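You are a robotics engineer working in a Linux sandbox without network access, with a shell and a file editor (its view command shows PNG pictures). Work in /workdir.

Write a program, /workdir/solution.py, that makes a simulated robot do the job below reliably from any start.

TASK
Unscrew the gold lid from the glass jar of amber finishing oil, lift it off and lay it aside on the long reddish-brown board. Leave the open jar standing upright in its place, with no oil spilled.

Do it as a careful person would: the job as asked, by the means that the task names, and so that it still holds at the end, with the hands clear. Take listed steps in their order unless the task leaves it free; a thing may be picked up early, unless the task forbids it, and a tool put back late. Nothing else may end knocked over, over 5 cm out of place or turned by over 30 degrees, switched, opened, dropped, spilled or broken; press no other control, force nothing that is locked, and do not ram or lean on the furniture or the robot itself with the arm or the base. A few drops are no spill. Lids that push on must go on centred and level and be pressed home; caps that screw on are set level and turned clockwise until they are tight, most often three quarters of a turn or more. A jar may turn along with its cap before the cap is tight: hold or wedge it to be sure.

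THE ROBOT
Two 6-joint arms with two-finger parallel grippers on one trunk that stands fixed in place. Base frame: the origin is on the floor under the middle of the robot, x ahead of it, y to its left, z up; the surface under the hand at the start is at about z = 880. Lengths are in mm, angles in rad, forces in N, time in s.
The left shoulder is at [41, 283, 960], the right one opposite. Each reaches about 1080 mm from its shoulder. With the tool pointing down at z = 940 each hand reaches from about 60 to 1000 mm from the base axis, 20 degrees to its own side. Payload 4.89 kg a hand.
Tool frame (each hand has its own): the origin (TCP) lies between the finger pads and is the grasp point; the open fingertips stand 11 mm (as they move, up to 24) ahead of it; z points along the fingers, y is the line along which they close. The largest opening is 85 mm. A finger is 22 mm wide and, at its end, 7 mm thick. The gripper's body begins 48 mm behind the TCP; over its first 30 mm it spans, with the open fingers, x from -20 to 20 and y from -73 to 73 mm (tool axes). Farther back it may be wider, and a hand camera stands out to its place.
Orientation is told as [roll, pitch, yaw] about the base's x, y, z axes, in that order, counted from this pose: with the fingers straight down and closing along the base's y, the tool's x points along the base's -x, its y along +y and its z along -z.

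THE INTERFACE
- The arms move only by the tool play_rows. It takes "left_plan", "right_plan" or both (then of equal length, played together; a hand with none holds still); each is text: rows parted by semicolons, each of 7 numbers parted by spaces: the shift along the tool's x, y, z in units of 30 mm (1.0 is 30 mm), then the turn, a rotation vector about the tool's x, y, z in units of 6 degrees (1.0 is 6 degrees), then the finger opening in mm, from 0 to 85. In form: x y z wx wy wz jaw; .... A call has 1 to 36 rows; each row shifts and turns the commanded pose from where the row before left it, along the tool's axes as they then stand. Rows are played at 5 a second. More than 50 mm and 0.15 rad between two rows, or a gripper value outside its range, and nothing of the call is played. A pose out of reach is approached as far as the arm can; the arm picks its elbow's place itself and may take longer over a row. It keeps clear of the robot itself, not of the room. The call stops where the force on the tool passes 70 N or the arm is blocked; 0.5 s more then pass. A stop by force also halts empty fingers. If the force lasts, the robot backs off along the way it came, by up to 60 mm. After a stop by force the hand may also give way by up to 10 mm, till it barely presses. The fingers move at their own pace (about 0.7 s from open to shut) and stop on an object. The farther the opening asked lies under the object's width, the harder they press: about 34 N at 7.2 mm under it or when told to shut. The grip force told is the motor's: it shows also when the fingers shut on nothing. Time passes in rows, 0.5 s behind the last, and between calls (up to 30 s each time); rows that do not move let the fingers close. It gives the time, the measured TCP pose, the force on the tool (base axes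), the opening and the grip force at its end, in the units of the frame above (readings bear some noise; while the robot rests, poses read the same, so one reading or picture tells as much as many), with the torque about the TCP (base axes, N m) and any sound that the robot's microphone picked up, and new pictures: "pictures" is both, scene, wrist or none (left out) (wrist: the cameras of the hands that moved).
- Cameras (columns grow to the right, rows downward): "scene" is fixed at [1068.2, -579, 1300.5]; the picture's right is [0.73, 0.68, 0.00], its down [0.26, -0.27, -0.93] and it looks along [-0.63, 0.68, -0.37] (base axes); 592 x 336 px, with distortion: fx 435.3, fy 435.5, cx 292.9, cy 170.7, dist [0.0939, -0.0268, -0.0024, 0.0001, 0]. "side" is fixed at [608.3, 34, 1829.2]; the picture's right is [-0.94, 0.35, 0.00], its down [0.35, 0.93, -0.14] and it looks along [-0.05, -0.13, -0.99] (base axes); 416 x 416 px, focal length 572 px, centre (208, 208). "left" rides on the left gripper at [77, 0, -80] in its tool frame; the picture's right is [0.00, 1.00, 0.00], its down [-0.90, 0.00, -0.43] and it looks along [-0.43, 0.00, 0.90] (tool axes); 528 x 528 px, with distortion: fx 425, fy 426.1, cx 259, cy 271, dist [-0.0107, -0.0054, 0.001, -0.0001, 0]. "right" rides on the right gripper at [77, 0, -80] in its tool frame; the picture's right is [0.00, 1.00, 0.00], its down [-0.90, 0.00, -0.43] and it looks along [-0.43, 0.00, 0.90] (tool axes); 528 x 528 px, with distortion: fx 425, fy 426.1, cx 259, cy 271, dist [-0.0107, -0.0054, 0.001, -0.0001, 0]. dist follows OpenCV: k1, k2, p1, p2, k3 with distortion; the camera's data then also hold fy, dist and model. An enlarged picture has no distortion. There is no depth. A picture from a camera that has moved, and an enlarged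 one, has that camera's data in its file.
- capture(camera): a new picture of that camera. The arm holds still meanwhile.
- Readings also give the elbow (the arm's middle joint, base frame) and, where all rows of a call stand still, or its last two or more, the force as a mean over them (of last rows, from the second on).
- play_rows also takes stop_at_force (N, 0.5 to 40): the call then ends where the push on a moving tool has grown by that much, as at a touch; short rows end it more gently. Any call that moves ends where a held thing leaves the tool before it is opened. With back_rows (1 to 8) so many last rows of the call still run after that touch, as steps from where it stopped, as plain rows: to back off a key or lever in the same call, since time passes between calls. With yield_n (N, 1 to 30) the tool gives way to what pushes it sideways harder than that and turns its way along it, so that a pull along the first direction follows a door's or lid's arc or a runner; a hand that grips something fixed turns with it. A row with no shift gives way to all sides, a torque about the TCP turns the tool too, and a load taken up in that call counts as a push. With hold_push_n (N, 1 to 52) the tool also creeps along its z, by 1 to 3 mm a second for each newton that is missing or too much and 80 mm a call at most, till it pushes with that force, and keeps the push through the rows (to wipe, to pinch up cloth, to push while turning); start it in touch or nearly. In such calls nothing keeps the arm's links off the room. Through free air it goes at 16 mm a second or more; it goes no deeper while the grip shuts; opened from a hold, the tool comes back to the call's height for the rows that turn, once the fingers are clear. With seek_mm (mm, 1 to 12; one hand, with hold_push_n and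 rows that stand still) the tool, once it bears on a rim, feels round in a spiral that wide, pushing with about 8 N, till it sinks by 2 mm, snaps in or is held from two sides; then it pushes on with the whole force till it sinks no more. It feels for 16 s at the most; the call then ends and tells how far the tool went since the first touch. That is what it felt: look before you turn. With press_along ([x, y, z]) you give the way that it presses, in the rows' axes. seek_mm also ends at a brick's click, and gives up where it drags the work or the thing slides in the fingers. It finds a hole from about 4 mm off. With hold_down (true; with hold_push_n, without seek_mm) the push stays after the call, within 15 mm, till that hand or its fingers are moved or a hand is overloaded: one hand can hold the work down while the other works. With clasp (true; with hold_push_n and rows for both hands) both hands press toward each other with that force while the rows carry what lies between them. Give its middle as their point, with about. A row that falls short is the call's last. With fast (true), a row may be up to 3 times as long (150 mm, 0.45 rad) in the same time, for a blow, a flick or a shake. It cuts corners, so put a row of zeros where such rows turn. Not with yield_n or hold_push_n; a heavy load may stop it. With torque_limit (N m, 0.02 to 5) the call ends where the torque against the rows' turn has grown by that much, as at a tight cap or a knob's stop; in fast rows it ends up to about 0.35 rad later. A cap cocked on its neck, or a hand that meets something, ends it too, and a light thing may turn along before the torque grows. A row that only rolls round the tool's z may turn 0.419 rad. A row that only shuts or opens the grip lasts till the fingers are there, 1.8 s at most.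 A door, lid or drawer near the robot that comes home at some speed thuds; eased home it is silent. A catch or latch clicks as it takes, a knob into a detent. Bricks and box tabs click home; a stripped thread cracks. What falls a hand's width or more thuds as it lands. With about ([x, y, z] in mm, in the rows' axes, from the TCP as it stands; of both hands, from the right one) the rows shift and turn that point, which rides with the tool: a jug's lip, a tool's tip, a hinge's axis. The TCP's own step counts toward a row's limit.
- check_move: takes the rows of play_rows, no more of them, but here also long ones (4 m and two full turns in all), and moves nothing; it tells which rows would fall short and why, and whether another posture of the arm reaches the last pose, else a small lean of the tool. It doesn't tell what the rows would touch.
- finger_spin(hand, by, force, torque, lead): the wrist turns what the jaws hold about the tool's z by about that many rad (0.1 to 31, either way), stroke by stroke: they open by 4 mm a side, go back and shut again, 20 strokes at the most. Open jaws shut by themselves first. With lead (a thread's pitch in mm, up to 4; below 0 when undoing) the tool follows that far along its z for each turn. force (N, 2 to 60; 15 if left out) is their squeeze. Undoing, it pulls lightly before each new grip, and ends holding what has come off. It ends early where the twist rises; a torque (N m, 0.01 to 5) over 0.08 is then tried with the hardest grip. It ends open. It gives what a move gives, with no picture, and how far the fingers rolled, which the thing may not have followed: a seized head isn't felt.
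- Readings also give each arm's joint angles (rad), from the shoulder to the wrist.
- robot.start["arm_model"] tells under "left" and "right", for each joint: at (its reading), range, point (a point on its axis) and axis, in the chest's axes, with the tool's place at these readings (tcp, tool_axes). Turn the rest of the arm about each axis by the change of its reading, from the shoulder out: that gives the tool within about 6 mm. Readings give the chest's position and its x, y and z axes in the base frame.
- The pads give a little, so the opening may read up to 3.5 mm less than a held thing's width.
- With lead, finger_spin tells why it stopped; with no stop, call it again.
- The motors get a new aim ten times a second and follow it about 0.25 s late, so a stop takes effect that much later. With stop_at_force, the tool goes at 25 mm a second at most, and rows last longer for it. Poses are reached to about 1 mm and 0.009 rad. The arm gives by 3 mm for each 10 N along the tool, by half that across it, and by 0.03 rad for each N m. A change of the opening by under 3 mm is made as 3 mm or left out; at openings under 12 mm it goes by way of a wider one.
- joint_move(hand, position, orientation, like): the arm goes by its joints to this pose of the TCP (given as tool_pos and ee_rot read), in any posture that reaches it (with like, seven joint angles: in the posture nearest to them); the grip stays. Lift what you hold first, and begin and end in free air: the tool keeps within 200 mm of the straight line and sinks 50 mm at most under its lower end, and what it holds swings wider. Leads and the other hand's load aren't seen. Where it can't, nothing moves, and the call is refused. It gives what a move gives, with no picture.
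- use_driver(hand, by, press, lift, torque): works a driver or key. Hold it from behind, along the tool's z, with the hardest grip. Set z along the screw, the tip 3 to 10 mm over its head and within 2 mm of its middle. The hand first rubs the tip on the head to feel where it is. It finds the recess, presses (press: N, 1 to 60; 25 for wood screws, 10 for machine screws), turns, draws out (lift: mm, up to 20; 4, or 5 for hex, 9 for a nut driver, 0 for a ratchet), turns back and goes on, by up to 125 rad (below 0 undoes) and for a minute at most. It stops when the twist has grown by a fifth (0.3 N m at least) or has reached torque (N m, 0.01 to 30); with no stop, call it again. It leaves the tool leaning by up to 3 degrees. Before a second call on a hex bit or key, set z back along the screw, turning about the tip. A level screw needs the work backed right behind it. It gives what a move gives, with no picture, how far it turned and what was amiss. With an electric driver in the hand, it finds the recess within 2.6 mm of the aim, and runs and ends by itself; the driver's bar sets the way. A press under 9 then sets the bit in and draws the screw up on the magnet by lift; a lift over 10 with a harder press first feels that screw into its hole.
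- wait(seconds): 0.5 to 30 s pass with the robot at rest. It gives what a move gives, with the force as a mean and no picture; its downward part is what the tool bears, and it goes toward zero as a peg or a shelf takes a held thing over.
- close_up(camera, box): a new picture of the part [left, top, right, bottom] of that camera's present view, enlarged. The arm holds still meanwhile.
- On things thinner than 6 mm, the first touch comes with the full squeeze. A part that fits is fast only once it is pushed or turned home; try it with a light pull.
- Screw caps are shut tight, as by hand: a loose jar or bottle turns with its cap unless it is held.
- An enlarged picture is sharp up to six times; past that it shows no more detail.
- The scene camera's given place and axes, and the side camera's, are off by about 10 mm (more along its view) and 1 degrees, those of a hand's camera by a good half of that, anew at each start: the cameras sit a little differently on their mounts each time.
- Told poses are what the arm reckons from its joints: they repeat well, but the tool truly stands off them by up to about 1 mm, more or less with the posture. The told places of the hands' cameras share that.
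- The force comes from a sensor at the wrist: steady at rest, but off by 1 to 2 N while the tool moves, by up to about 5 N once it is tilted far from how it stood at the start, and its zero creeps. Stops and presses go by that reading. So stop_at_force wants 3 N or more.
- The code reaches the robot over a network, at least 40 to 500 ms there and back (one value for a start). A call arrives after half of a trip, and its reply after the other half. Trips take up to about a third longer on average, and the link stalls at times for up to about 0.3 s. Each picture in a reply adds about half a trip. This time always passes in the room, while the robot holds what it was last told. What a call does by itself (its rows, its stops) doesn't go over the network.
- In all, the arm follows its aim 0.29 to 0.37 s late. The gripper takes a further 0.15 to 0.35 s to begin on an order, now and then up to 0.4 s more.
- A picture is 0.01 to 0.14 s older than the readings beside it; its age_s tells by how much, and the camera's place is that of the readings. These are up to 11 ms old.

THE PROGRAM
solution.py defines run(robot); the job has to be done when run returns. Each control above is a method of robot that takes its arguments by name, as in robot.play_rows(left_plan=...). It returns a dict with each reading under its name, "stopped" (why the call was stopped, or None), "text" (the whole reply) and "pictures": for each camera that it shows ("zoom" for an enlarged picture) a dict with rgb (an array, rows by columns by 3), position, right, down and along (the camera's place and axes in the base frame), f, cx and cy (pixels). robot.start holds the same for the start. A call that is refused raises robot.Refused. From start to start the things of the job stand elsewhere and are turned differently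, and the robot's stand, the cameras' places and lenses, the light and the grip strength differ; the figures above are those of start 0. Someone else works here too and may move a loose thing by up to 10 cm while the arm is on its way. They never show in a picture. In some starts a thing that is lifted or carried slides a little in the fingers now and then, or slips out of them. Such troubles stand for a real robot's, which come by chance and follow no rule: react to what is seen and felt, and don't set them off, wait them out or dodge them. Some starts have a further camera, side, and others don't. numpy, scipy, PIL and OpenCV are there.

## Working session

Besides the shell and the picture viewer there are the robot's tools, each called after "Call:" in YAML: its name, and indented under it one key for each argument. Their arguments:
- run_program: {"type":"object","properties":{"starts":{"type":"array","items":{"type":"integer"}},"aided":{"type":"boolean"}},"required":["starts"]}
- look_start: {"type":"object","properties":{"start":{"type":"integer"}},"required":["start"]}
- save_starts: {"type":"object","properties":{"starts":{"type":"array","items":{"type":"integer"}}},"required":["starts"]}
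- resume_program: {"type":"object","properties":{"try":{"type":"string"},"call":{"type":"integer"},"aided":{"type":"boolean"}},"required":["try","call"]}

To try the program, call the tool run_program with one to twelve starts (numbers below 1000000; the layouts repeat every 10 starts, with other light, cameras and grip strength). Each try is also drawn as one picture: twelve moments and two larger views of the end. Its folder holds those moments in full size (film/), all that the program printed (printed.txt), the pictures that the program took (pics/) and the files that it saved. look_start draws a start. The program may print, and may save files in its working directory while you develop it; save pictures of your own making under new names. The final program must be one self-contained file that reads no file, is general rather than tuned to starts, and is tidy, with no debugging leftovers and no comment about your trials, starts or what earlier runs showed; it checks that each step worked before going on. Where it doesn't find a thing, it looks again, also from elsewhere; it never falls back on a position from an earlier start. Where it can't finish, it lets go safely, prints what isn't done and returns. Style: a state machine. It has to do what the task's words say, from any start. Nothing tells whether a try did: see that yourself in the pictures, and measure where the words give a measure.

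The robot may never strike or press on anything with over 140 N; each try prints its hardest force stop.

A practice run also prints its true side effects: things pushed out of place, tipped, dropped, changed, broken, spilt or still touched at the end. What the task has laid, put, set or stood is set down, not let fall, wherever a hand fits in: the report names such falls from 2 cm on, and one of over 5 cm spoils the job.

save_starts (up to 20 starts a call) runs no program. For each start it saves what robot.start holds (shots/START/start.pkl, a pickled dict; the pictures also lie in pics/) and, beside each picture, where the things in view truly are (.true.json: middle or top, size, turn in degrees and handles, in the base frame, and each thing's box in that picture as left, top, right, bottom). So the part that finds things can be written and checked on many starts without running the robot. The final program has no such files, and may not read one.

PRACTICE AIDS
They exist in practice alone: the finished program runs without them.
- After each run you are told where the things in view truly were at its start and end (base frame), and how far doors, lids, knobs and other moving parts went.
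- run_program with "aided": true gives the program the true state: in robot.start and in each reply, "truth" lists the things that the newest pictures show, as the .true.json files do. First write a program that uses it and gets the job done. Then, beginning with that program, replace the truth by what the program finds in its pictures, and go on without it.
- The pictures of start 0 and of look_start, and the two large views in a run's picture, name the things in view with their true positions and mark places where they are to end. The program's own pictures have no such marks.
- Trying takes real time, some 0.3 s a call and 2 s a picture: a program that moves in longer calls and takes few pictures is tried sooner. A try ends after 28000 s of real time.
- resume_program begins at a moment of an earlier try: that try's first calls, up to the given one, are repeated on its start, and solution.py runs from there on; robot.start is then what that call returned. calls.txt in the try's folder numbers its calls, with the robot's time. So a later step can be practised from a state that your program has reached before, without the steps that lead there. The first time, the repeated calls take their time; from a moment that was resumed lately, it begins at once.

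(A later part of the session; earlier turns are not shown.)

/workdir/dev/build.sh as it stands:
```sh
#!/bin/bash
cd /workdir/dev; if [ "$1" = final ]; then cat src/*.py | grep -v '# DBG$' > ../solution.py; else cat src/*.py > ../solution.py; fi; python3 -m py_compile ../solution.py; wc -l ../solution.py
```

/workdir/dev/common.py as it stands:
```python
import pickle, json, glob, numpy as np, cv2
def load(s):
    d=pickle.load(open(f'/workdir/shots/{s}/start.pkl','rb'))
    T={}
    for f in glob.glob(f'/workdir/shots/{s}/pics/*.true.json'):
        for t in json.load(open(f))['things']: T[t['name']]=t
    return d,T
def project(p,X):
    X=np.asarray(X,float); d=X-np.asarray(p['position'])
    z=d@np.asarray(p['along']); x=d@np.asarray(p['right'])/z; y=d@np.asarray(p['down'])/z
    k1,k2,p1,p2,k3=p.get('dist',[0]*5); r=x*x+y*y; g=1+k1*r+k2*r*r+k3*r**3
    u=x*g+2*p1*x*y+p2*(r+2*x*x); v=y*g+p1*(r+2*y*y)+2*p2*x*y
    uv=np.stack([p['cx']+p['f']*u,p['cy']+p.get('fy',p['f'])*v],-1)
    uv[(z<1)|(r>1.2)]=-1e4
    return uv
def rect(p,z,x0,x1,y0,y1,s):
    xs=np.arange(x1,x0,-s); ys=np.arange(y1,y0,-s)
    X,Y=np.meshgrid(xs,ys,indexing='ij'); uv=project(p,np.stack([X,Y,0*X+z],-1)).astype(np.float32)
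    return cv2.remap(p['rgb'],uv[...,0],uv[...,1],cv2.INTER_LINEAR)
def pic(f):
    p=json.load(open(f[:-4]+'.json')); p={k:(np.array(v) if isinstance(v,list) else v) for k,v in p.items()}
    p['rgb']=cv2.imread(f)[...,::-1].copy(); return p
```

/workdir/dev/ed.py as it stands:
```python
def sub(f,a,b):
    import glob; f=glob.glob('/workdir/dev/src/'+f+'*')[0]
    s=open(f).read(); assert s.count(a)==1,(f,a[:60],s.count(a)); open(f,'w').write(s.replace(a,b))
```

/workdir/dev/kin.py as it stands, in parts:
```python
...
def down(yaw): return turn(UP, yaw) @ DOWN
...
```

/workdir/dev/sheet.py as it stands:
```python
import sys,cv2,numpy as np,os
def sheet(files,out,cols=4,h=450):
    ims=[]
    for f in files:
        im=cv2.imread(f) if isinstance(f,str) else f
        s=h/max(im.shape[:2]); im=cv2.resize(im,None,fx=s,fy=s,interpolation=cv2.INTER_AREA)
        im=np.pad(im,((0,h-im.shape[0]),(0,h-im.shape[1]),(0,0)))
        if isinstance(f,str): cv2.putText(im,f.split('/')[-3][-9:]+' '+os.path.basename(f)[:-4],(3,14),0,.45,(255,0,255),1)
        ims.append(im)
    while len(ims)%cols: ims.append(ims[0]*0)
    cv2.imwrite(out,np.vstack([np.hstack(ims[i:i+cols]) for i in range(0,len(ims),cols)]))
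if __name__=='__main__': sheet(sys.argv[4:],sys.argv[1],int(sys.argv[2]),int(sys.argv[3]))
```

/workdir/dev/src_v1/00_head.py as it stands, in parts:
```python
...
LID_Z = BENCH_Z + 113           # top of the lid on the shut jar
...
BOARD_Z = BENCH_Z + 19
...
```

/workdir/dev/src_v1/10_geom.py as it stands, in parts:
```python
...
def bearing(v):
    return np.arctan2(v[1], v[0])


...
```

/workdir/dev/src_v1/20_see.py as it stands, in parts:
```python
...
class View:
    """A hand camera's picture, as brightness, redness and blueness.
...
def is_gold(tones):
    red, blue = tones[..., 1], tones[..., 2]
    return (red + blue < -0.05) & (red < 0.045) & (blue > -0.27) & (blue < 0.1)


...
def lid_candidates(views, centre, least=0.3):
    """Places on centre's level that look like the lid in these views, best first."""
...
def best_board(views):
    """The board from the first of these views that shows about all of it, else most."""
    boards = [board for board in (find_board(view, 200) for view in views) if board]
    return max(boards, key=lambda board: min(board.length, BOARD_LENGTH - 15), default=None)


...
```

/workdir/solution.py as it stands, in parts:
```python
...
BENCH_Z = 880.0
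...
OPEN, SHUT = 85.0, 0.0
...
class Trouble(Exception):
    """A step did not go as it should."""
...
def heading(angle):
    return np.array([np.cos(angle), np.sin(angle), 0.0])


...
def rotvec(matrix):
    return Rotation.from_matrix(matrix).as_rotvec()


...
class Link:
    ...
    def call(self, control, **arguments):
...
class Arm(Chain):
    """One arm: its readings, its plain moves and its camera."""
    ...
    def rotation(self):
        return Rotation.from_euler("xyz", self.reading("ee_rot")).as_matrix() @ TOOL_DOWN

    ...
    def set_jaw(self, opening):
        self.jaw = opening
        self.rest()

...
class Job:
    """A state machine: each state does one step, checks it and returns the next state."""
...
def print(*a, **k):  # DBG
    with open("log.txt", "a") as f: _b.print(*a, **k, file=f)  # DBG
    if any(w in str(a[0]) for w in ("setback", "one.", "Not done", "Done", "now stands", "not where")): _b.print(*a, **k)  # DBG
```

View /tmp/hand.png

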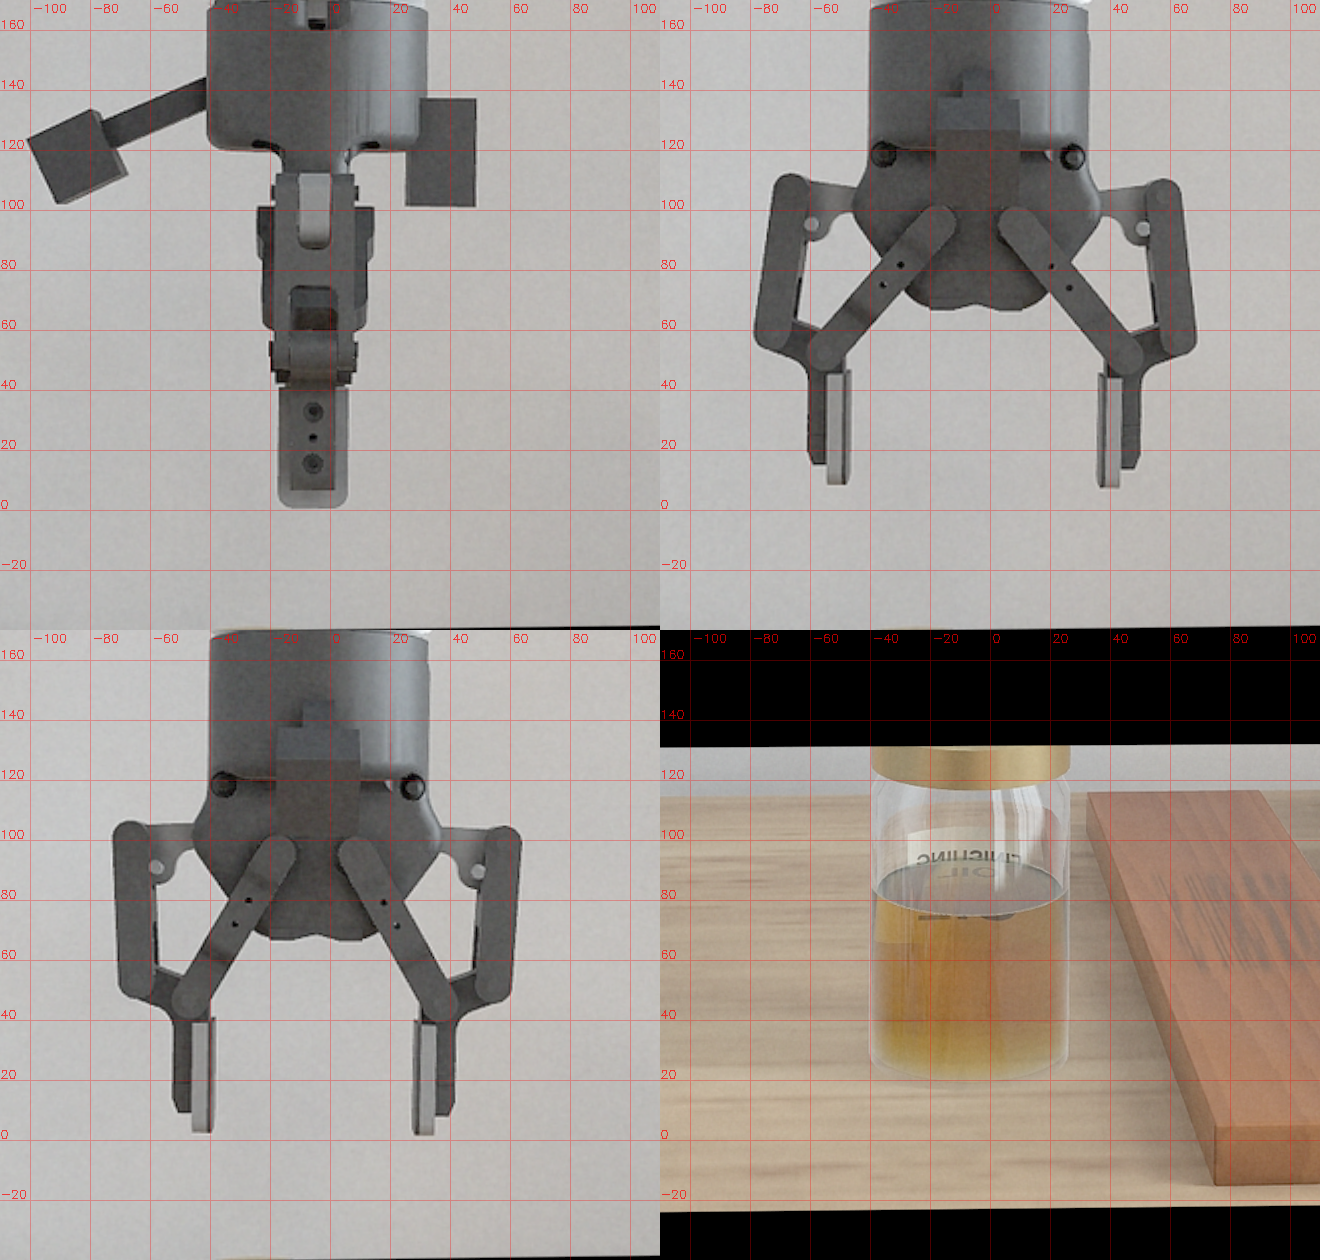

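```bash
cd /workdir/dev; python3 - <<'EOF'
from ed import sub
sub('00','HOLD_Z = BENCH_Z + 65 ','HOLD_Z = BENCH_Z + 68 ')
sub('00','HOLD_TILT = 0.21                # keeps the holding wrist over the clutter','HOLD_TILT = 0.26                # keeps the holding hand\'s underside over the clutter')
sub('30','    [0, 0, -100, 42], [0, 0, -70, 28],                          # body','    [0, 0, -100, 42], [0, 0, -70, 28], [-40, 0, -100, 22],      # body')
EOF
cat > inject.py <<'EOF'

# ---- practice-only faults
MODES = "__MODES__"
def run(robot):
    rng = np.random.default_rng(int(robot.start["pictures"]["scene"]["rgb"].sum()) + __SALT__)
    mode = MODES[rng.integers(len(MODES))]
    job = Job(robot); done = []
    def say(*a): print("setback INJECT", mode, *a)
    def wrap_state(name, after):
        orig = getattr(job, name)
        def f():
            nxt = orig()
            if not done: done.append(1); after()
            return nxt
        f.__name__ = name; setattr(job, name, f)
    def drop():
        job.carrier.set_jaw(OPEN); job.carrier.set_jaw(SHUT); say(job.carrier.position)
    off = heading(rng.uniform(0, 6.28)) * rng.uniform(40, 100)
    if mode == "A": wrap_state("lift_lid", drop)
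    if mode in "BC":
        orig_route = Arm.run_route
        def rr(arm, steps):
            if job.carrying and arm is job.carrier and not done:
                done.append(1)
                k = len(steps) if mode == "C" else max(1, int(len(steps) * rng.uniform(0.1, 0.85)))
                way = [arm.now, *steps[:k + 2]]
                rows = [" ".join(f"{v:.5f}" for v in (*(a.rotation.T @ (b.position - a.position)) / 30, *np.degrees(rotvec(a.rotation.T @ b.rotation)) / 6, 0 if i < k else 85)) for i, (a, b) in enumerate(zip(way, way[1:]))]
                arm.link.call("play_rows", **{arm.name + "_plan": ";".join(rows)})
                drop(); raise Trouble("injected drop")
            orig_route(arm, steps)
        Arm.run_route = rr
    if mode == "D":
        def f(): job.board = job.board._replace(centre=job.board.centre + off); say(off)
        wrap_state("lift_lid", f)
    if mode in "EF":
        def f():
            o = off
            if mode == "F" and o @ heading(job.plan.approach) > 0: o = -o
            job.room.jar = job.room.jar + o; say(o)
        wrap_state("survey" if mode == "E" else "measure_jar", f)
    job.run()
EOF
cat > mkinject.sh <<'EOF'
#!/bin/bash
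cd /workdir/dev; ./build.sh; sed "s/__MODES__/$1/; s/__SALT__/${2:-0}/" inject.py >> ../solution.py
EOF
chmod +x mkinject.sh; ./mkinject.sh BBBC; cat t_plan.py; cd /tmp; python3 /workdir/dev/t_plan.py 2>&1 | tail -24
```

```text
1235 ../solution.py
from common import *
import time,sys
exec(''.join(open(f).read() for f in sorted(glob.glob('src/[0-4]*.py'))))
np.set_printoptions(precision=2,suppress=True,linewidth=220)
class R: pass
for s in range(10):
    d,T=load(s); r=R(); r.start=d; L=Link(r); arms=[Arm(L,'right'),Arm(L,'left')]
    room=Room(); room.jar=at_height(T['oil jar lid']['centre'],LID_Z); n=unit([1,1,0]); room.wall=Wall(n,np.array(T['waxing block']['centre'])@n+150)
    b=Board(at_height(T['cherry board']['centre'],BOARD_Z),heading(np.radians(T['cherry board']['yaw'])),360)
    t=time.time(); p=plan_work(arms,room,b)
    if p is None: print(s,None); continue
    h=holding_steps(p.holder,room.jar,p.approach); l=plan_laying(p.turner,room,b)
    print(s,'turner',p.turner.name,np.degrees([p.approach,p.first,p.last]).round(),h[2].joints,'wall %.0f'%room.wall_gap(p.holder.sweep(h)),l and l.position.round(),l and l.joints[[2,5]],'%.1fs'%(time.time()-t))
Traceback (most recent call last):
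  File "/workdir/dev/t_plan.py", line 7, in <module>
    d,T=load(s); r=R(); r.start=d; L=Link(r); arms=[Arm(L,'right'),Arm(L,'left')]
                                     ^^^^
NameError: name 'Link' is not defined
```

```bash
cd /workdir/dev; python3 t_plan.py 2>&1 | tail -24; nproc
```

```text
0 turner right [-28. -63.   7.] [ 0.32  0.12  1.93  0.21 -1.4  -0.05] wall 77 [ 739. -138. 1026.] [ 1.11 -0.57] 0.6s
1 turner right [-34. -69.   1.] [ 0.56  0.02  2.04  0.23 -1.54 -0.01] wall 245 [ 778.  -29. 1026.] [ 0.67 -0.45] 0.5s
2 turner right [-35. -70.   0.] [ 0.53 -0.14  2.19  0.21 -1.5  -0.02] wall 252 [ 730.   -7. 1026.] [ 0.86 -0.37] 0.5s
3 turner right [-23. -58.  12.] [ 0.35 -0.07  2.12  0.22 -1.52 -0.01] wall 111 [ 663. -196. 1026.] [ 1.45 -0.74] 0.6s
4 turner right [-37. -72.  -2.] [ 0.6  -0.06  2.11  0.22 -1.52 -0.01] wall 272 [ 774. -103. 1026.] [ 0.89 -0.54] 0.7s
5 turner left [45. 10. 80.] [ 0.53  0.45  1.49  0.1  -1.33 -0.07] wall 107 [ 704. -102. 1026.] [ 0.6  -1.84] 0.3s
6 turner right [-42. -77.  -7.] [ 0.63 -0.21  2.24  0.2  -1.48 -0.03] wall 303 [ 737.   23. 1026.] [ 0.73 -0.49] 0.5s
7 turner right [-37. -72.  -2.] [ 0.73 -0.32  2.32  0.16 -1.65  0.02] wall 318 [ 728.  -56. 1026.] [ 0.99 -0.13] 0.4s
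8 turner right [-34. -69.   1.] [ 0.57  0.06  1.99  0.22 -1.55 -0.  ] wall 242 [ 789.  -91. 1026.] [ 0.79 -0.44] 0.6s
9 turner right [-26. -61.   9.] [ 0.39 -0.09  2.14  0.22 -1.52 -0.01] wall 132 [ 698.  -86. 1026.] [ 1.17 -0.75] 0.5s
2
```

Call:
run_program:
  starts: [0,1,2,3,4,5,6,7]
  aided: true

```text
start 0: the program ran to its end; ended at 153 s after 82 calls; force stops 0; side effects: none; picture: runs/009_start0/film.png
truly, at the start (base frame, mm): finishing oil jar middle [703.0, 0.0, 935.0], turned 61.0 degrees; cherry board middle [704.0, -173.0, 889.0], turned 45.0 degrees; waxing block middle [580.0, 170.0, 892.0], turned 45.0 degrees; oil jar lid middle [703.0, 0.0, 986.0], turned 61.0 degrees; rough-faced maple board middle [781.0, -251.0, 891.0], turned 45.0 degrees; oiling block middle [764.0, -410.0, 893.0], turned 135.0 degrees; oil dish middle [449.0, 11.0, 895.0], turned 45.0 degrees; top finishing chest drawer middle [697.0, -251.0, 748.0], slid to 0.0 (shut 0.0, open 373.0)
truly, at the end (base frame, mm): finishing oil jar middle [702.0, 0.0, 935.0], turned 61.0 degrees; cherry board middle [704.0, -173.0, 889.0], turned 45.0 degrees; oil jar lid middle [703.0, -175.0, 906.0], turned -51.0 degrees; rough-faced maple board middle [781.0, -251.0, 891.0], turned 45.0 degrees; oiling block middle [764.0, -410.0, 893.0], turned 135.0 degrees; beeswax block middle [961.0, -212.0, 893.0], turned 135.0 degrees; top finishing chest drawer middle [697.0, -251.0, 748.0], slid to 0.0 (shut 0.0, open 373.0); oil dish middle [449.0, 11.0, 895.0], turned 45.0 degrees; cotton rag middle [965.0, -421.0, 883.0], its own corners [[786.0, -424.0, 881.0], [958.0, -594.0, 882.0], [1141.0, -417.0, 881.0], [969.0, -242.0, 880.0]], 96% lying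 open; waxing block middle [580.0, 170.0, 892.0], turned 45.0 degrees
truly, parts that move: top finishing chest drawer slides from 0 (shut) to 373 (open) mm: 0 at the start, 0 to 0 on the way, 0 at the end; second finishing chest drawer slides from 0 (shut) to 373 (open) mm: 0 at the start, 0 to 0 on the way, 0 at the end
setback INJECT B [ 736.5 -124.3 1025.8]
  setback: injected drop
Done: the lid lies on the board and the open jar stands in its place.

start 1: the program ran to its end; ended at 150 s after 84 calls; force stops 0; side effects: none; picture: runs/009_start1/film.png
truly, at the start (base frame, mm): finishing oil jar middle [576.0, -78.0, 935.0], turned -137.0 degrees; cherry board middle [704.0, -103.0, 889.0], turned 45.0 degrees; oil jar lid middle [576.0, -78.0, 986.0], turned -137.0 degrees; oil dish middle [449.0, 81.0, 895.0], turned 45.0 degrees; oiling block middle [764.0, -339.0, 893.0], turned 135.0 degrees; waxing block middle [580.0, 240.0, 892.0], turned 45.0 degrees; rough-faced maple board middle [781.0, -180.0, 891.0], turned 45.0 degrees; top finishing chest drawer middle [697.0, -180.0, 748.0], slid to 0.0 (shut 0.0, open 373.0)
truly, at the end (base frame, mm): finishing oil jar middle [576.0, -79.0, 935.0], turned -137.0 degrees; cherry board middle [704.0, -103.0, 889.0], turned 45.0 degrees; oil jar lid middle [752.0, -53.0, 906.0], turned -151.0 degrees; rough-faced maple board middle [781.0, -180.0, 891.0], turned 45.0 degrees; beeswax block middle [961.0, -141.0, 893.0], turned 135.0 degrees; oiling block middle [764.0, -339.0, 893.0], turned 135.0 degrees; top finishing chest drawer middle [697.0, -180.0, 748.0], slid to 0.0 (shut 0.0, open 373.0); oil dish middle [449.0, 81.0, 895.0], turned 45.0 degrees; waxing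 block middle [580.0, 240.0, 892.0], turned 45.0 degrees; cotton rag middle [965.0, -350.0, 883.0], its own corners [[786.0, -354.0, 881.0], [958.0, -523.0, 882.0], [1142.0, -346.0, 881.0], [969.0, -171.0, 880.0]], 96% lying open
truly, parts that move: top finishing chest drawer slides from 0 (shut) to 373 (open) mm: 0 at the start, 0 to 0 on the way, 0 at the end
setback INJECT B [ 617.   -62.1 1025.3]
  setback: injected drop
Done: the lid lies on the board and the open jar stands in its place.

start 2: the program ran to its end; ended at 160 s after 84 calls; force stops 0; side effects: none; picture: runs/009_start2/film.png
truly, at the start (base frame, mm): finishing oil jar middle [525.0, -42.0, 935.0], turned -167.0 degrees; cherry board middle [653.0, -79.0, 889.0], turned 43.0 degrees; oil jar lid middle [525.0, -42.0, 986.0], turned -167.0 degrees; waxing block middle [580.0, 240.0, 892.0], turned 45.0 degrees; oil dish middle [449.0, 81.0, 895.0], turned 45.0 degrees; oiling block middle [764.0, -339.0, 893.0], turned 135.0 degrees; rough-faced maple board middle [781.0, -180.0, 891.0], turned 45.0 degrees
truly, at the end (base frame, mm): finishing oil jar middle [525.0, -43.0, 935.0], turned -167.0 degrees; cherry board middle [653.0, -79.0, 889.0], turned 43.0 degrees; oil jar lid middle [694.0, -41.0, 906.0], turned 98.0 degrees; rough-faced maple board middle [781.0, -180.0, 891.0], turned 45.0 degrees; oil dish middle [449.0, 81.0, 895.0], turned 45.0 degrees; beeswax block middle [961.0, -142.0, 893.0], turned 135.0 degrees; top finishing chest drawer middle [697.0, -180.0, 748.0], slid to 0.0 (shut 0.0, open 373.0); waxing block middle [580.0, 240.0, 892.0], turned 45.0 degrees; oiling block middle [764.0, -339.0, 893.0], turned 135.0 degrees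; cotton rag middle [965.0, -350.0, 883.0], its own corners [[786.0, -354.0, 881.0], [958.0, -523.0, 882.0], [1141.0, -346.0, 881.0], [969.0, -171.0, 880.0]], 96% lying open
truly, parts that move: top finishing chest drawer slides from 0 (shut) to 373 (open) mm: 0 at the start, 0 to 0 on the way, 0 at the end
setback INJECT B [ 682.3  -11.9 1026.9]
  setback: injected drop
Done: the lid lies on the board and the open jar stands in its place.

start 3: the program ran to its end; ended at 166 s after 82 calls; force stops 0; side effects: none; picture: runs/009_start3/film.png
truly, at the start (base frame, mm): finishing oil jar middle [635.0, 49.0, 935.0], turned 108.0 degrees; cherry board middle [632.0, -235.0, 889.0], turned -129.0 degrees; waxing block middle [580.0, 170.0, 892.0], turned 45.0 degrees; oil jar lid middle [635.0, 49.0, 986.0], turned 108.0 degrees; oil dish middle [449.0, 11.0, 895.0], turned 45.0 degrees
truly, at the end (base frame, mm): finishing oil jar middle [635.0, 50.0, 935.0], turned 108.0 degrees; cherry board middle [632.0, -235.0, 889.0], turned -129.0 degrees; oil jar lid middle [645.0, -219.0, 906.0], turned -113.0 degrees; rough-faced maple board middle [781.0, -251.0, 891.0], turned 45.0 degrees; oiling block middle [764.0, -410.0, 893.0], turned 135.0 degrees; top finishing chest drawer middle [697.0, -251.0, 748.0], slid to 0.0 (shut 0.0, open 373.0); oil dish middle [449.0, 11.0, 895.0], turned 45.0 degrees; beeswax block middle [961.0, -212.0, 893.0], turned 135.0 degrees; cotton rag middle [965.0, -421.0, 883.0], its own corners [[786.0, -424.0, 881.0], [958.0, -594.0, 882.0], [1141.0, -417.0, 881.0], [969.0, -242.0, 880.0]], 96% lying open; waxing block middle [580.0, 170.0, 892.0], turned 45.0 degrees
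truly, parts that move: top finishing chest drawer slides from 0 (shut) to 373 (open) mm: 0 at the start, 0 to 0 on the way, 0 at the end; second finishing chest drawer slides from 0 (shut) to 373 (open) mm: 0 at the start, 0 to 0 on the way, 0 at the end
setback INJECT B [ 668.5 -129.5 1027.9]
  setback: injected drop
Done: the lid lies on the board and the open jar stands in its place.

start 4: the program ran to its end; ended at 167 s after 83 calls; force stops 0; side effects: none; picture: runs/009_start4/film.png
truly, at the start (base frame, mm): finishing oil jar middle [526.0, -86.0, 935.0], turned -46.0 degrees; cherry board middle [739.0, -138.0, 889.0], turned 45.0 degrees; oil jar lid middle [526.0, -86.0, 986.0], turned -46.0 degrees; waxing block middle [615.0, 205.0, 892.0], turned 45.0 degrees; oil dish middle [484.0, 46.0, 895.0], turned 45.0 degrees; oiling block middle [799.0, -375.0, 893.0], turned 135.0 degrees; rough-faced maple board middle [817.0, -216.0, 891.0], turned 45.0 degrees
truly, at the end (base frame, mm): finishing oil jar middle [527.0, -86.0, 935.0], turned -45.0 degrees; cherry board middle [739.0, -138.0, 889.0], turned 45.0 degrees; oil jar lid middle [736.0, -140.0, 906.0], turned -90.0 degrees; rough-faced maple board middle [817.0, -216.0, 891.0], turned 45.0 degrees; oiling block middle [799.0, -375.0, 893.0], turned 135.0 degrees; beeswax block middle [997.0, -177.0, 893.0], turned 135.0 degrees; top finishing chest drawer middle [732.0, -215.0, 748.0], slid to 0.0 (shut 0.0, open 373.0); oil dish middle [484.0, 46.0, 895.0], turned 45.0 degrees; cotton rag middle [1000.0, -386.0, 883.0], its own corners [[821.0, -389.0, 881.0], [993.0, -559.0, 882.0], [1177.0, -381.0, 881.0], [1004.0, -207.0, 880.0]], 96% lying open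; waxing block middle [615.0, 205.0, 892.0], turned 45.0 degrees
truly, parts that move: top finishing chest drawer slides from 0 (shut) to 373 (open) mm: 0 at the start, 0 to 0 on the way, 0 at the end; second finishing chest drawer slides from 0 (shut) to 373 (open) mm: 0 at the start, 0 to 0 on the way, 0 at the end
setback INJECT B [ 576.3  -89.2 1025.9]
  setback: injected drop
Done: the lid lies on the board and the open jar stands in its place.

start 5: the program ran to its end; ended at 173 s after 85 calls; force stops 0; side effects: none; picture: runs/009_start5/film.png
truly, at the start (base frame, mm): finishing oil jar middle [710.0, 225.0, 935.0], turned 80.0 degrees; cherry board middle [739.0, -67.0, 889.0], turned 45.0 degrees; oil dish middle [484.0, 117.0, 895.0], turned 45.0 degrees; waxing block middle [615.0, 276.0, 892.0], turned 45.0 degrees; oil jar lid middle [710.0, 225.0, 986.0], turned 80.0 degrees
truly, at the end (base frame, mm): finishing oil jar middle [710.0, 224.0, 935.0], turned 80.0 degrees; cherry board middle [739.0, -67.0, 889.0], turned 45.0 degrees; oil jar lid middle [787.0, -20.0, 906.0], turned 43.0 degrees; rough-faced maple board middle [817.0, -145.0, 891.0], turned 45.0 degrees; beeswax block middle [997.0, -106.0, 893.0], turned 135.0 degrees; top finishing chest drawer middle [732.0, -145.0, 748.0], slid to 0.0 (shut 0.0, open 373.0); oiling block middle [799.0, -304.0, 893.0], turned 135.0 degrees; oil dish middle [484.0, 117.0, 895.0], turned 45.0 degrees; waxing block middle [615.0, 276.0, 892.0], turned 45.0 degrees; cotton rag middle [1001.0, -315.0, 883.0], its own corners [[821.0, -318.0, 881.0], [993.0, -488.0, 882.0], [1177.0, -311.0, 881.0], [1004.0, -136.0, 880.0]], 96% lying open
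truly, parts that move: top finishing chest drawer slides from 0 (shut) to 373 (open) mm: 0 at the start, 0 to 0 on the way, 0 at the end; second finishing chest drawer slides from 0 (shut) to 373 (open) mm: 0 at the start, 0 to 0 on the way, 0 at the end
setback INJECT C [ 696.   -96.1 1025.3]
  setback: injected drop
Done: the lid lies on the board and the open jar stands in its place.

start 6: the program ran to its end; ended at 179 s after 88 calls; force stops 0; side effects: none; picture: runs/009_start6/film.png
truly, at the start (base frame, mm): finishing oil jar middle [450.0, -79.0, 935.0], turned -10.0 degrees; cherry board middle [706.0, -16.0, 889.0], turned -128.0 degrees; oil jar lid middle [450.0, -79.0, 986.0], turned -10.0 degrees; oil dish middle [449.0, 81.0, 895.0], turned 45.0 degrees; waxing block middle [580.0, 240.0, 892.0], turned 45.0 degrees; oiling block middle [764.0, -339.0, 893.0], turned 135.0 degrees; rough-faced maple board middle [781.0, -180.0, 891.0], turned 45.0 degrees
truly, at the end (base frame, mm): finishing oil jar middle [451.0, -78.0, 935.0], turned -9.0 degrees; cherry board middle [706.0, -16.0, 889.0], turned -128.0 degrees; oil jar lid middle [702.0, -21.0, 906.0], turned -143.0 degrees; rough-faced maple board middle [781.0, -180.0, 891.0], turned 45.0 degrees; oil dish middle [443.0, 83.0, 895.0], turned 44.0 degrees; beeswax block middle [961.0, -142.0, 893.0], turned 135.0 degrees; waxing block middle [580.0, 240.0, 892.0], turned 45.0 degrees; top finishing chest drawer middle [697.0, -180.0, 748.0], slid to 0.0 (shut 0.0, open 373.0); oiling block middle [764.0, -339.0, 893.0], turned 135.0 degrees; cotton rag middle [965.0, -350.0, 883.0], its own corners [[786.0, -354.0, 881.0], [958.0, -523.0, 882.0], [1141.0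, -346.0, 881.0], [969.0, -171.0, 880.0]], 96% lying open
truly, parts that move: top finishing chest drawer slides from 0 (shut) to 373 (open) mm: 0 at the start, 0 to 0 on the way, 0 at the end
setback INJECT B [ 515.6  -53.  1026.5]
  setback: injected drop
Done: the lid lies on the board and the open jar stands in its place.

start 7: the program ran to its end; ended at 188 s after 83 calls; force stops 0; side effects: none; picture: runs/009_start7/film.png
truly, at the start (base frame, mm): finishing oil jar middle [415.0, -38.0, 935.0], turned -51.0 degrees; cherry board middle [683.0, -78.0, 889.0], turned -154.0 degrees; oil jar lid middle [415.0, -38.0, 986.0], turned -51.0 degrees; oil dish middle [449.0, 81.0, 895.0], turned 45.0 degrees; waxing block middle [580.0, 240.0, 892.0], turned 45.0 degrees; rough-faced maple board middle [781.0, -180.0, 891.0], turned 45.0 degrees; oiling block middle [764.0, -339.0, 893.0], turned 135.0 degrees
truly, at the end (base frame, mm): finishing oil jar middle [416.0, -37.0, 935.0], turned -51.0 degrees; cherry board middle [683.0, -78.0, 889.0], turned -154.0 degrees; oil jar lid middle [686.0, -76.0, 906.0], turned 11.0 degrees; rough-faced maple board middle [781.0, -180.0, 891.0], turned 45.0 degrees; top finishing chest drawer middle [697.0, -180.0, 748.0], slid to 0.0 (shut 0.0, open 373.0); oiling block middle [764.0, -339.0, 893.0], turned 135.0 degrees; beeswax block middle [961.0, -142.0, 893.0], turned 135.0 degrees; oil dish middle [449.0, 81.0, 895.0], turned 45.0 degrees; waxing block middle [580.0, 240.0, 892.0], turned 45.0 degrees; cotton rag middle [965.0, -350.0, 883.0], its own corners [[786.0, -354.0, 881.0], [958.0, -523.0, 882.0], [1141.0, -346.0, 881.0], [969.0, -171.0, 880.0]], 96% lying open
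truly, parts that move: top finishing chest drawer slides from 0 (shut) to 373 (open) mm: 0 at the start, 0 to 0 on the way, 0 at the end
setback INJECT B [ 674.5  -53.  1026.1]
  setback: injected drop
Done: the lid lies on the board and the open jar stands in its place.
```

```bash
cd /workdir; for s in 1 4 5 6 7; do echo == $s; sed -n '/INJECT/,$p' runs/009_start$s/log.txt | cut -c1-170 | grep -v "^\[.*\(regroup\|find_lid\|carry\|set_down\)"; done; ls runs/009_start6/pics/*.png | tail -9; python3 dev/sheet.py /tmp/a.png 4 380 $(for s in 0 1 2 3 4 5 6 7; do ls runs/009_start$s/pics/*.png | tail -3 | head -1; done)
```

```text
== 1
setback INJECT B [ 617.   -62.1 1025.3]
  setback: injected drop
  lid near [690. -12. 904.]
[ 110.9 s] check_lid
  DBG check Disc(centre=array([702.84, -13.34, 885.27]), share=0.7416666666666667) Board(centre=array([753.26, -51.23, 899.  ]), axis=array([0.7 , 0.71, 0.  ]), length=21
[ 117.5 s] pick_lid
  DBG pick [702.84 -13.34 885.27] [702.84 -13.34 899.3 ] -224.56444684612572
  DBG inhand (array([-3.8, -1.4, 13.8]), 0.6916666666666667) 66.4
  DBG piece Board(centre=array([750.41, -55.43, 899.  ]), axis=array([0.7 , 0.71, 0.  ]), length=94.3987552884041)
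  DBG touch True [750.5 -54.8 917.4] [-0.3  0.6  0.6]
[ 146.9 s] check_lid
  DBG check Disc(centre=array([750.86, -52.9 , 916.3 ]), share=1.0) Board(centre=array([712.22, -92.65, 899.  ]), axis=array([0.71, 0.71, 0.  ]), length=94.39874893280823
  the lid lies on the board, 1 mm from its middle line
Done: the lid lies on the board and the open jar stands in its place.
== 4
setback INJECT B [ 576.3  -89.2 1025.9]
  setback: injected drop
  lid near [624. -94. 904.]
[ 124.8 s] check_lid
  DBG check Disc(centre=array([639.22, -91.55, 895.78]), share=0.975) Board(centre=array([ 746.49, -127.01,  899.  ]), axis=array([0.71, 0.71, 0.  ]), length=322.44069222
[ 130.1 s] pick_lid
  DBG pick [639.22 -91.55 895.78] [639.22 -91.55 898.9 ] -74.79362996417807
  DBG inhand (array([-1.6,  0. , 18.7]), 0.8916666666666667) 65.9
  DBG piece Board(centre=array([ 736.36, -140.17,  899.  ]), axis=array([0.71, 0.71, 0.  ]), length=93.33809511662429)
  DBG touch True [ 736.3 -140.1  916.7] [0.8 0.  1.2]
[ 163.0 s] check_lid
  DBG check Disc(centre=array([ 734.88, -140.62,  915.92]), share=1.0) Board(centre=array([810.23, -65.44, 899.  ]), axis=array([0.71, 0.71, 0.  ]), length=147.7445514255
  the lid lies on the board, 0 mm from its middle line
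Done: the lid lies on the board and the open jar stands in its place.
== 5
setback INJECT C [ 696.   -96.1 1025.3]
  setback: injected drop
  lid near [694. -90. 904.]
[ 129.5 s] check_lid
  DBG check Disc(centre=array([695.98, -97.13, 913.8 ]), share=1.0) Board(centre=array([750.03, -58.13, 899.  ]), axis=array([0.71, 0.7 , 0.  ]), length=326.7150085207139
[ 136.7 s] pick_lid
  DBG pick [695.98 -97.13 913.8 ] [695.98 -97.13 918.4 ] -210.76765821590044
  DBG inhand (array([ 0.4, -0.7,  6.8]), 0.9166666666666666) 68.4
  DBG piece Board(centre=array([787.09, -20.26, 899.  ]), axis=array([0.71, 0.71, 0.  ]), length=97.58073580374356)
  DBG touch True [787.5 -20.3 918.9] [0.3 0.8 1.1]
[ 169.1 s] check_lid
  DBG check Disc(centre=array([787.07, -21.18, 913.93]), share=1.0) Board(centre=array([746.89, -60.61, 899.  ]), axis=array([0.71, 0.71, 0.  ]), length=94.39875528840409
  the lid lies on the board, 1 mm from its middle line
Done: the lid lies on the board and the open jar stands in its place.
== 6
setback INJECT B [ 515.6  -53.  1026.5]
  setback: injected drop
  lid near [518.  33. 904.]
[ 131.5 s] check_lid
  DBG check Disc(centre=array([527.1 ,  46.78, 884.7 ]), share=0.7583333333333333) None
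[ 139.7 s] pick_lid
  DBG pick [527.1   46.78 884.7 ] [527.1   46.78 898.7 ] -187.803544863582
  DBG inhand (array([ 0.6, -1. , 19.7]), 0.875) 66.6
  DBG piece Board(centre=array([703.35, -19.44, 899.  ]), axis=array([0.62, 0.78, 0.  ]), length=90.89313049490579)
  DBG touch True [703.9 -19.4 917.5] [-0.3  0.5  1. ]
[ 174.3 s] check_lid
  DBG check Disc(centre=array([701.63, -21.32, 916.54]), share=1.0) Board(centre=array([729.05,  12.88, 899.  ]), axis=array([0.62, 0.78, 0.  ]), length=281.0706516424998
  the lid lies on the board, 0 mm from its middle line
Done: the lid lies on the board and the open jar stands in its place.
== 7
setback INJECT B [ 674.5  -53.  1026.1]
  setback: injected drop
  lid near [670. -51. 904.]
[ 139.6 s] check_lid
  DBG check Disc(centre=array([664.22, -50.87, 912.2 ]), share=1.0) Board(centre=array([719.05, -59.5 , 899.  ]), axis=array([0.9 , 0.45, 0.  ]), length=276.3780026471065
[ 146.2 s] pick_lid
  DBG pick [664.22 -50.87 912.2 ] [664.22 -50.87 917.5 ] -63.93042032154754
  DBG inhand (array([-1.3,  0.8,  1. ]), 0.625) 66.0
  DBG piece Board(centre=array([686.26, -76.25, 899.  ]), axis=array([0.89, 0.45, 0.  ]), length=99.2814188044906)
  DBG touch True [686.6 -76.4 916.5] [ 0.5 -0.4  0.4]
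[ 183.6 s] check_lid
  DBG check Disc(centre=array([686.  , -75.66, 913.06]), share=1.0) Board(centre=array([720.59, -59.03, 899.  ]), axis=array([0.9 , 0.45, 0.  ]), length=273.6947217268721
  the lid lies on the board, 1 mm from its middle line
Done: the lid lies on the board and the open jar stands in its place.
runs/009_start6/pics/029_right.png
runs/009_start6/pics/074_left.png
runs/009_start6/pics/085_right.png
runs/009_start6/pics/086_left.png
runs/009_start6/pics/088_right.png
runs/009_start6/pics/091_right.png
runs/009_start6/pics/092_right.png
runs/009_start6/pics/104_right.png
runs/009_start6/pics/112_right.png
```

View /tmp/a.png

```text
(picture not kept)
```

```bash
cd /workdir/dev; cat common.py; cat > t_drop.py <<'EOF'
from common import *
import sys,re
exec(''.join(open(f).read() for f in sorted(glob.glob('src/[0-2]*.py'))))
np.set_printoptions(precision=2,suppress=True,linewidth=220)
for run in sorted(sum((glob.glob('../runs/'+a) for a in sys.argv[1:]),[])):
    fs=sorted(f for f in glob.glob(run+'/pics/*.png') if int(f.split('/')[-1][:3])>40)
    n=[int(f.split('/')[-1][:3]) for f in fs]
    for i in range(len(fs)-1):
        if n[i+1]==n[i]+1 and 'right' in fs[i] and 'left' in fs[i+1]:
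            vs=[View(pic(f)) for f in fs[i:i+2]]
            c=lid_candidates(vs,np.array([620,0,BOARD_Z+5.]),0.15)
            print(run[-11:],n[i],[(d.centre[:2].round().tolist(),round(d.share,2)) for d in c]); break
EOF
python3 t_drop.py '009*' 006_start15
```

```text
import pickle, json, glob, numpy as np, cv2
def load(s):
    d=pickle.load(open(f'/workdir/shots/{s}/start.pkl','rb'))
    T={}
    for f in glob.glob(f'/workdir/shots/{s}/pics/*.true.json'):
        for t in json.load(open(f))['things']: T[t['name']]=t
    return d,T
def project(p,X):
    X=np.asarray(X,float); d=X-np.asarray(p['position'])
    z=d@np.asarray(p['along']); x=d@np.asarray(p['right'])/z; y=d@np.asarray(p['down'])/z
    k1,k2,p1,p2,k3=p.get('dist',[0]*5); r=x*x+y*y; g=1+k1*r+k2*r*r+k3*r**3
    u=x*g+2*p1*x*y+p2*(r+2*x*x); v=y*g+p1*(r+2*y*y)+2*p2*x*y
    uv=np.stack([p['cx']+p['f']*u,p['cy']+p.get('fy',p['f'])*v],-1)
    uv[(z<1)|(r>1.2)]=-1e4
    return uv
def rect(p,z,x0,x1,y0,y1,s):
    xs=np.arange(x1,x0,-s); ys=np.arange(y1,y0,-s)
    X,Y=np.meshgrid(xs,ys,indexing='ij'); uv=project(p,np.stack([X,Y,0*X+z],-1)).astype(np.float32)
    return cv2.remap(p['rgb'],uv[...,0],uv[...,1],cv2.INTER_LINEAR)
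def pic(f):
    p=json.load(open(f[:-4]+'.json')); p={k:(np.array(v) if isinstance(v,list) else v) for k,v in p.items()}
    p['rgb']=cv2.imread(f)[...,::-1].copy(); return p
006_start15 88 [([734.0, -62.0], 0.95), ([724.0, 244.0], 0.27), ([976.0, -104.0], 0.25)]
/009_start0 79 [([738.0, -120.0], 0.95), ([300.0, 80.0], 0.25), ([728.0, 16.0], 0.24)]
/009_start1 78 [([690.0, -12.0], 0.78), ([581.0, -86.0], 0.26), ([941.0, -130.0], 0.25)]
/009_start2 81 [([666.0, -15.0], 0.93), ([521.0, -57.0], 0.27), ([566.0, 10.0], 0.27)]
/009_start3 80 [([630.0, -88.0], 0.49), ([695.0, 104.0], 0.25), ([654.0, 69.0], 0.25)]
/009_start4 83 [([624.0, -94.0], 0.49), ([533.0, -76.0], 0.29), ([978.0, -180.0], 0.26)]
/009_start5 85 [([694.0, -92.0], 0.59), ([728.0, 242.0], 0.25), ([782.0, 288.0], 0.25)]
/009_start6 85 [([512.0, 32.0], 0.43), ([450.0, -87.0], 0.3), ([464.0, -32.0], 0.29)]
/009_start7 84 [([670.0, -51.0], 0.93), ([422.0, -50.0], 0.29), ([964.0, -150.0], 0.25)]
```

```bash
cd /workdir/dev; python3 - <<'EOF'
from ed import sub
sub('20','''    """For each radius, how much each grid point looks like a gold disc's middle."""
''','''    """For each radius, how much each grid point looks like the lid's middle.

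    The lid shows as a gold disc, or as a gold ring when it lies upside down.
    """
''')
sub('20','''    gold = (is_gold(cv2.GaussianBlur(tones, (0, 0), 2.0)) & inside).astype(np.float32)
''','''    gold = (is_gold(cv2.GaussianBlur(tones, (0, 0), 1.6 / step)) & inside).astype(np.float32)
''')
sub('20','''        face = np.hypot(x, y) < 0.85 * radius
''','''        face, band = np.hypot(x, y) < 0.85 * radius, np.abs(np.hypot(x, y) / radius - 0.92) < 0.04
''')
sub('20','''        colour = cv2.filter2D(gold, -1, face / face.sum(), borderType=cv2.BORDER_CONSTANT)
''','''        colour = np.maximum(*(cv2.filter2D(gold, -1, part / part.sum(), borderType=cv2.BORDER_CONSTANT)
                              for part in (face, band)))
''')
EOF
python3 t_drop.py '009*' 006_start15
cat > t_surv.py <<'EOF'
from common import *
import sys,re
exec(''.join(open(f).read() for f in sorted(glob.glob('src/[0-2]*.py'))))
out=[]
for run in sorted(sum((glob.glob('../runs/'+a) for a in sys.argv[1:]),[])):
    vs=[View(pic(run+'/pics/'+f)) for f in ('003_right.png','004_left.png')]
    c=lid_candidates(vs,np.array([620,0,LID_Z]),0.15); b=best_board(vs)
    w=[x for x in map(find_wall,vs) if x]; w=w and max(w,key=lambda x:x[1])[0]
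    print(run[8:],[round(d.share,2) for d in c[:2]],b and round(b.length),w and (round(np.degrees(bearing(w.normal))),round(w.offset)),end=' | ')
EOF
python3 t_surv.py '00[4567]*'
```

```text
006_start15 88 [([734.0, -62.0], 0.95), ([722.0, 244.0], 0.3), ([978.0, -108.0], 0.29)]
/009_start0 79 [([738.0, -120.0], 0.95), ([960.0, -220.0], 0.28), ([728.0, 16.0], 0.26)]
/009_start1 78 [([690.0, -12.0], 0.77), ([560.0, -70.0], 0.32), ([948.0, -130.0], 0.28)]
/009_start2 81 [([666.0, -15.0], 0.93), ([521.0, -42.0], 0.4), ([956.0, -144.0], 0.26)]
/009_start3 80 [([629.0, -86.0], 0.87), ([656.0, 32.0], 0.3), ([954.0, -208.0], 0.28)]
/009_start4 83 [([629.0, -98.0], 0.9), ([532.0, -75.0], 0.41), ([983.0, -183.0], 0.31)]
/009_start5 85 [([694.0, -92.0], 0.6), ([728.0, 242.0], 0.34), ([978.0, -105.0], 0.27)]
/009_start6 85 [([514.0, 36.0], 0.77), ([450.0, -88.0], 0.39), ([940.0, -152.0], 0.29)]
/009_start7 84 [([670.0, -51.0], 0.93), ([422.0, -50.0], 0.38), ([970.0, -152.0], 0.3)]
004_start0 [0.89, 0.26] 359 (45, 691) | 004_start5 [0.88, 0.24] 355 (44, 789) | 005_start1 [0.89, 0.36] 359 (44, 734) | 005_start2 [0.9, 0.3] 363 (44, 748) | 005_start3 [0.83, 0.25] 321 (44, 687) | 005_start4 [0.87, 0.33] 356 (45, 729) | 005_start6 [0.83, 0.31] 354 (44, 734) | Traceback (most recent call last):
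  File "/workdir/dev/t_surv.py", line 6, in <module>
    vs=[View(pic(run+'/pics/'+f)) for f in ('003_right.png','004_left.png')]
             ~~~^^^^^^^^^^^^^^^^
  File "/workdir/dev/common.py", line 21, in pic
    p=json.load(open(f[:-4]+'.json')); p={k:(np.array(v) if isinstance(v,list) else v) for k,v in p.items()}
                ~~~~^^^^^^^^^^^^^^^^
FileNotFoundError: [Errno 2] No such file or directory: '../runs/005_start7/pics/004_left.json'
```

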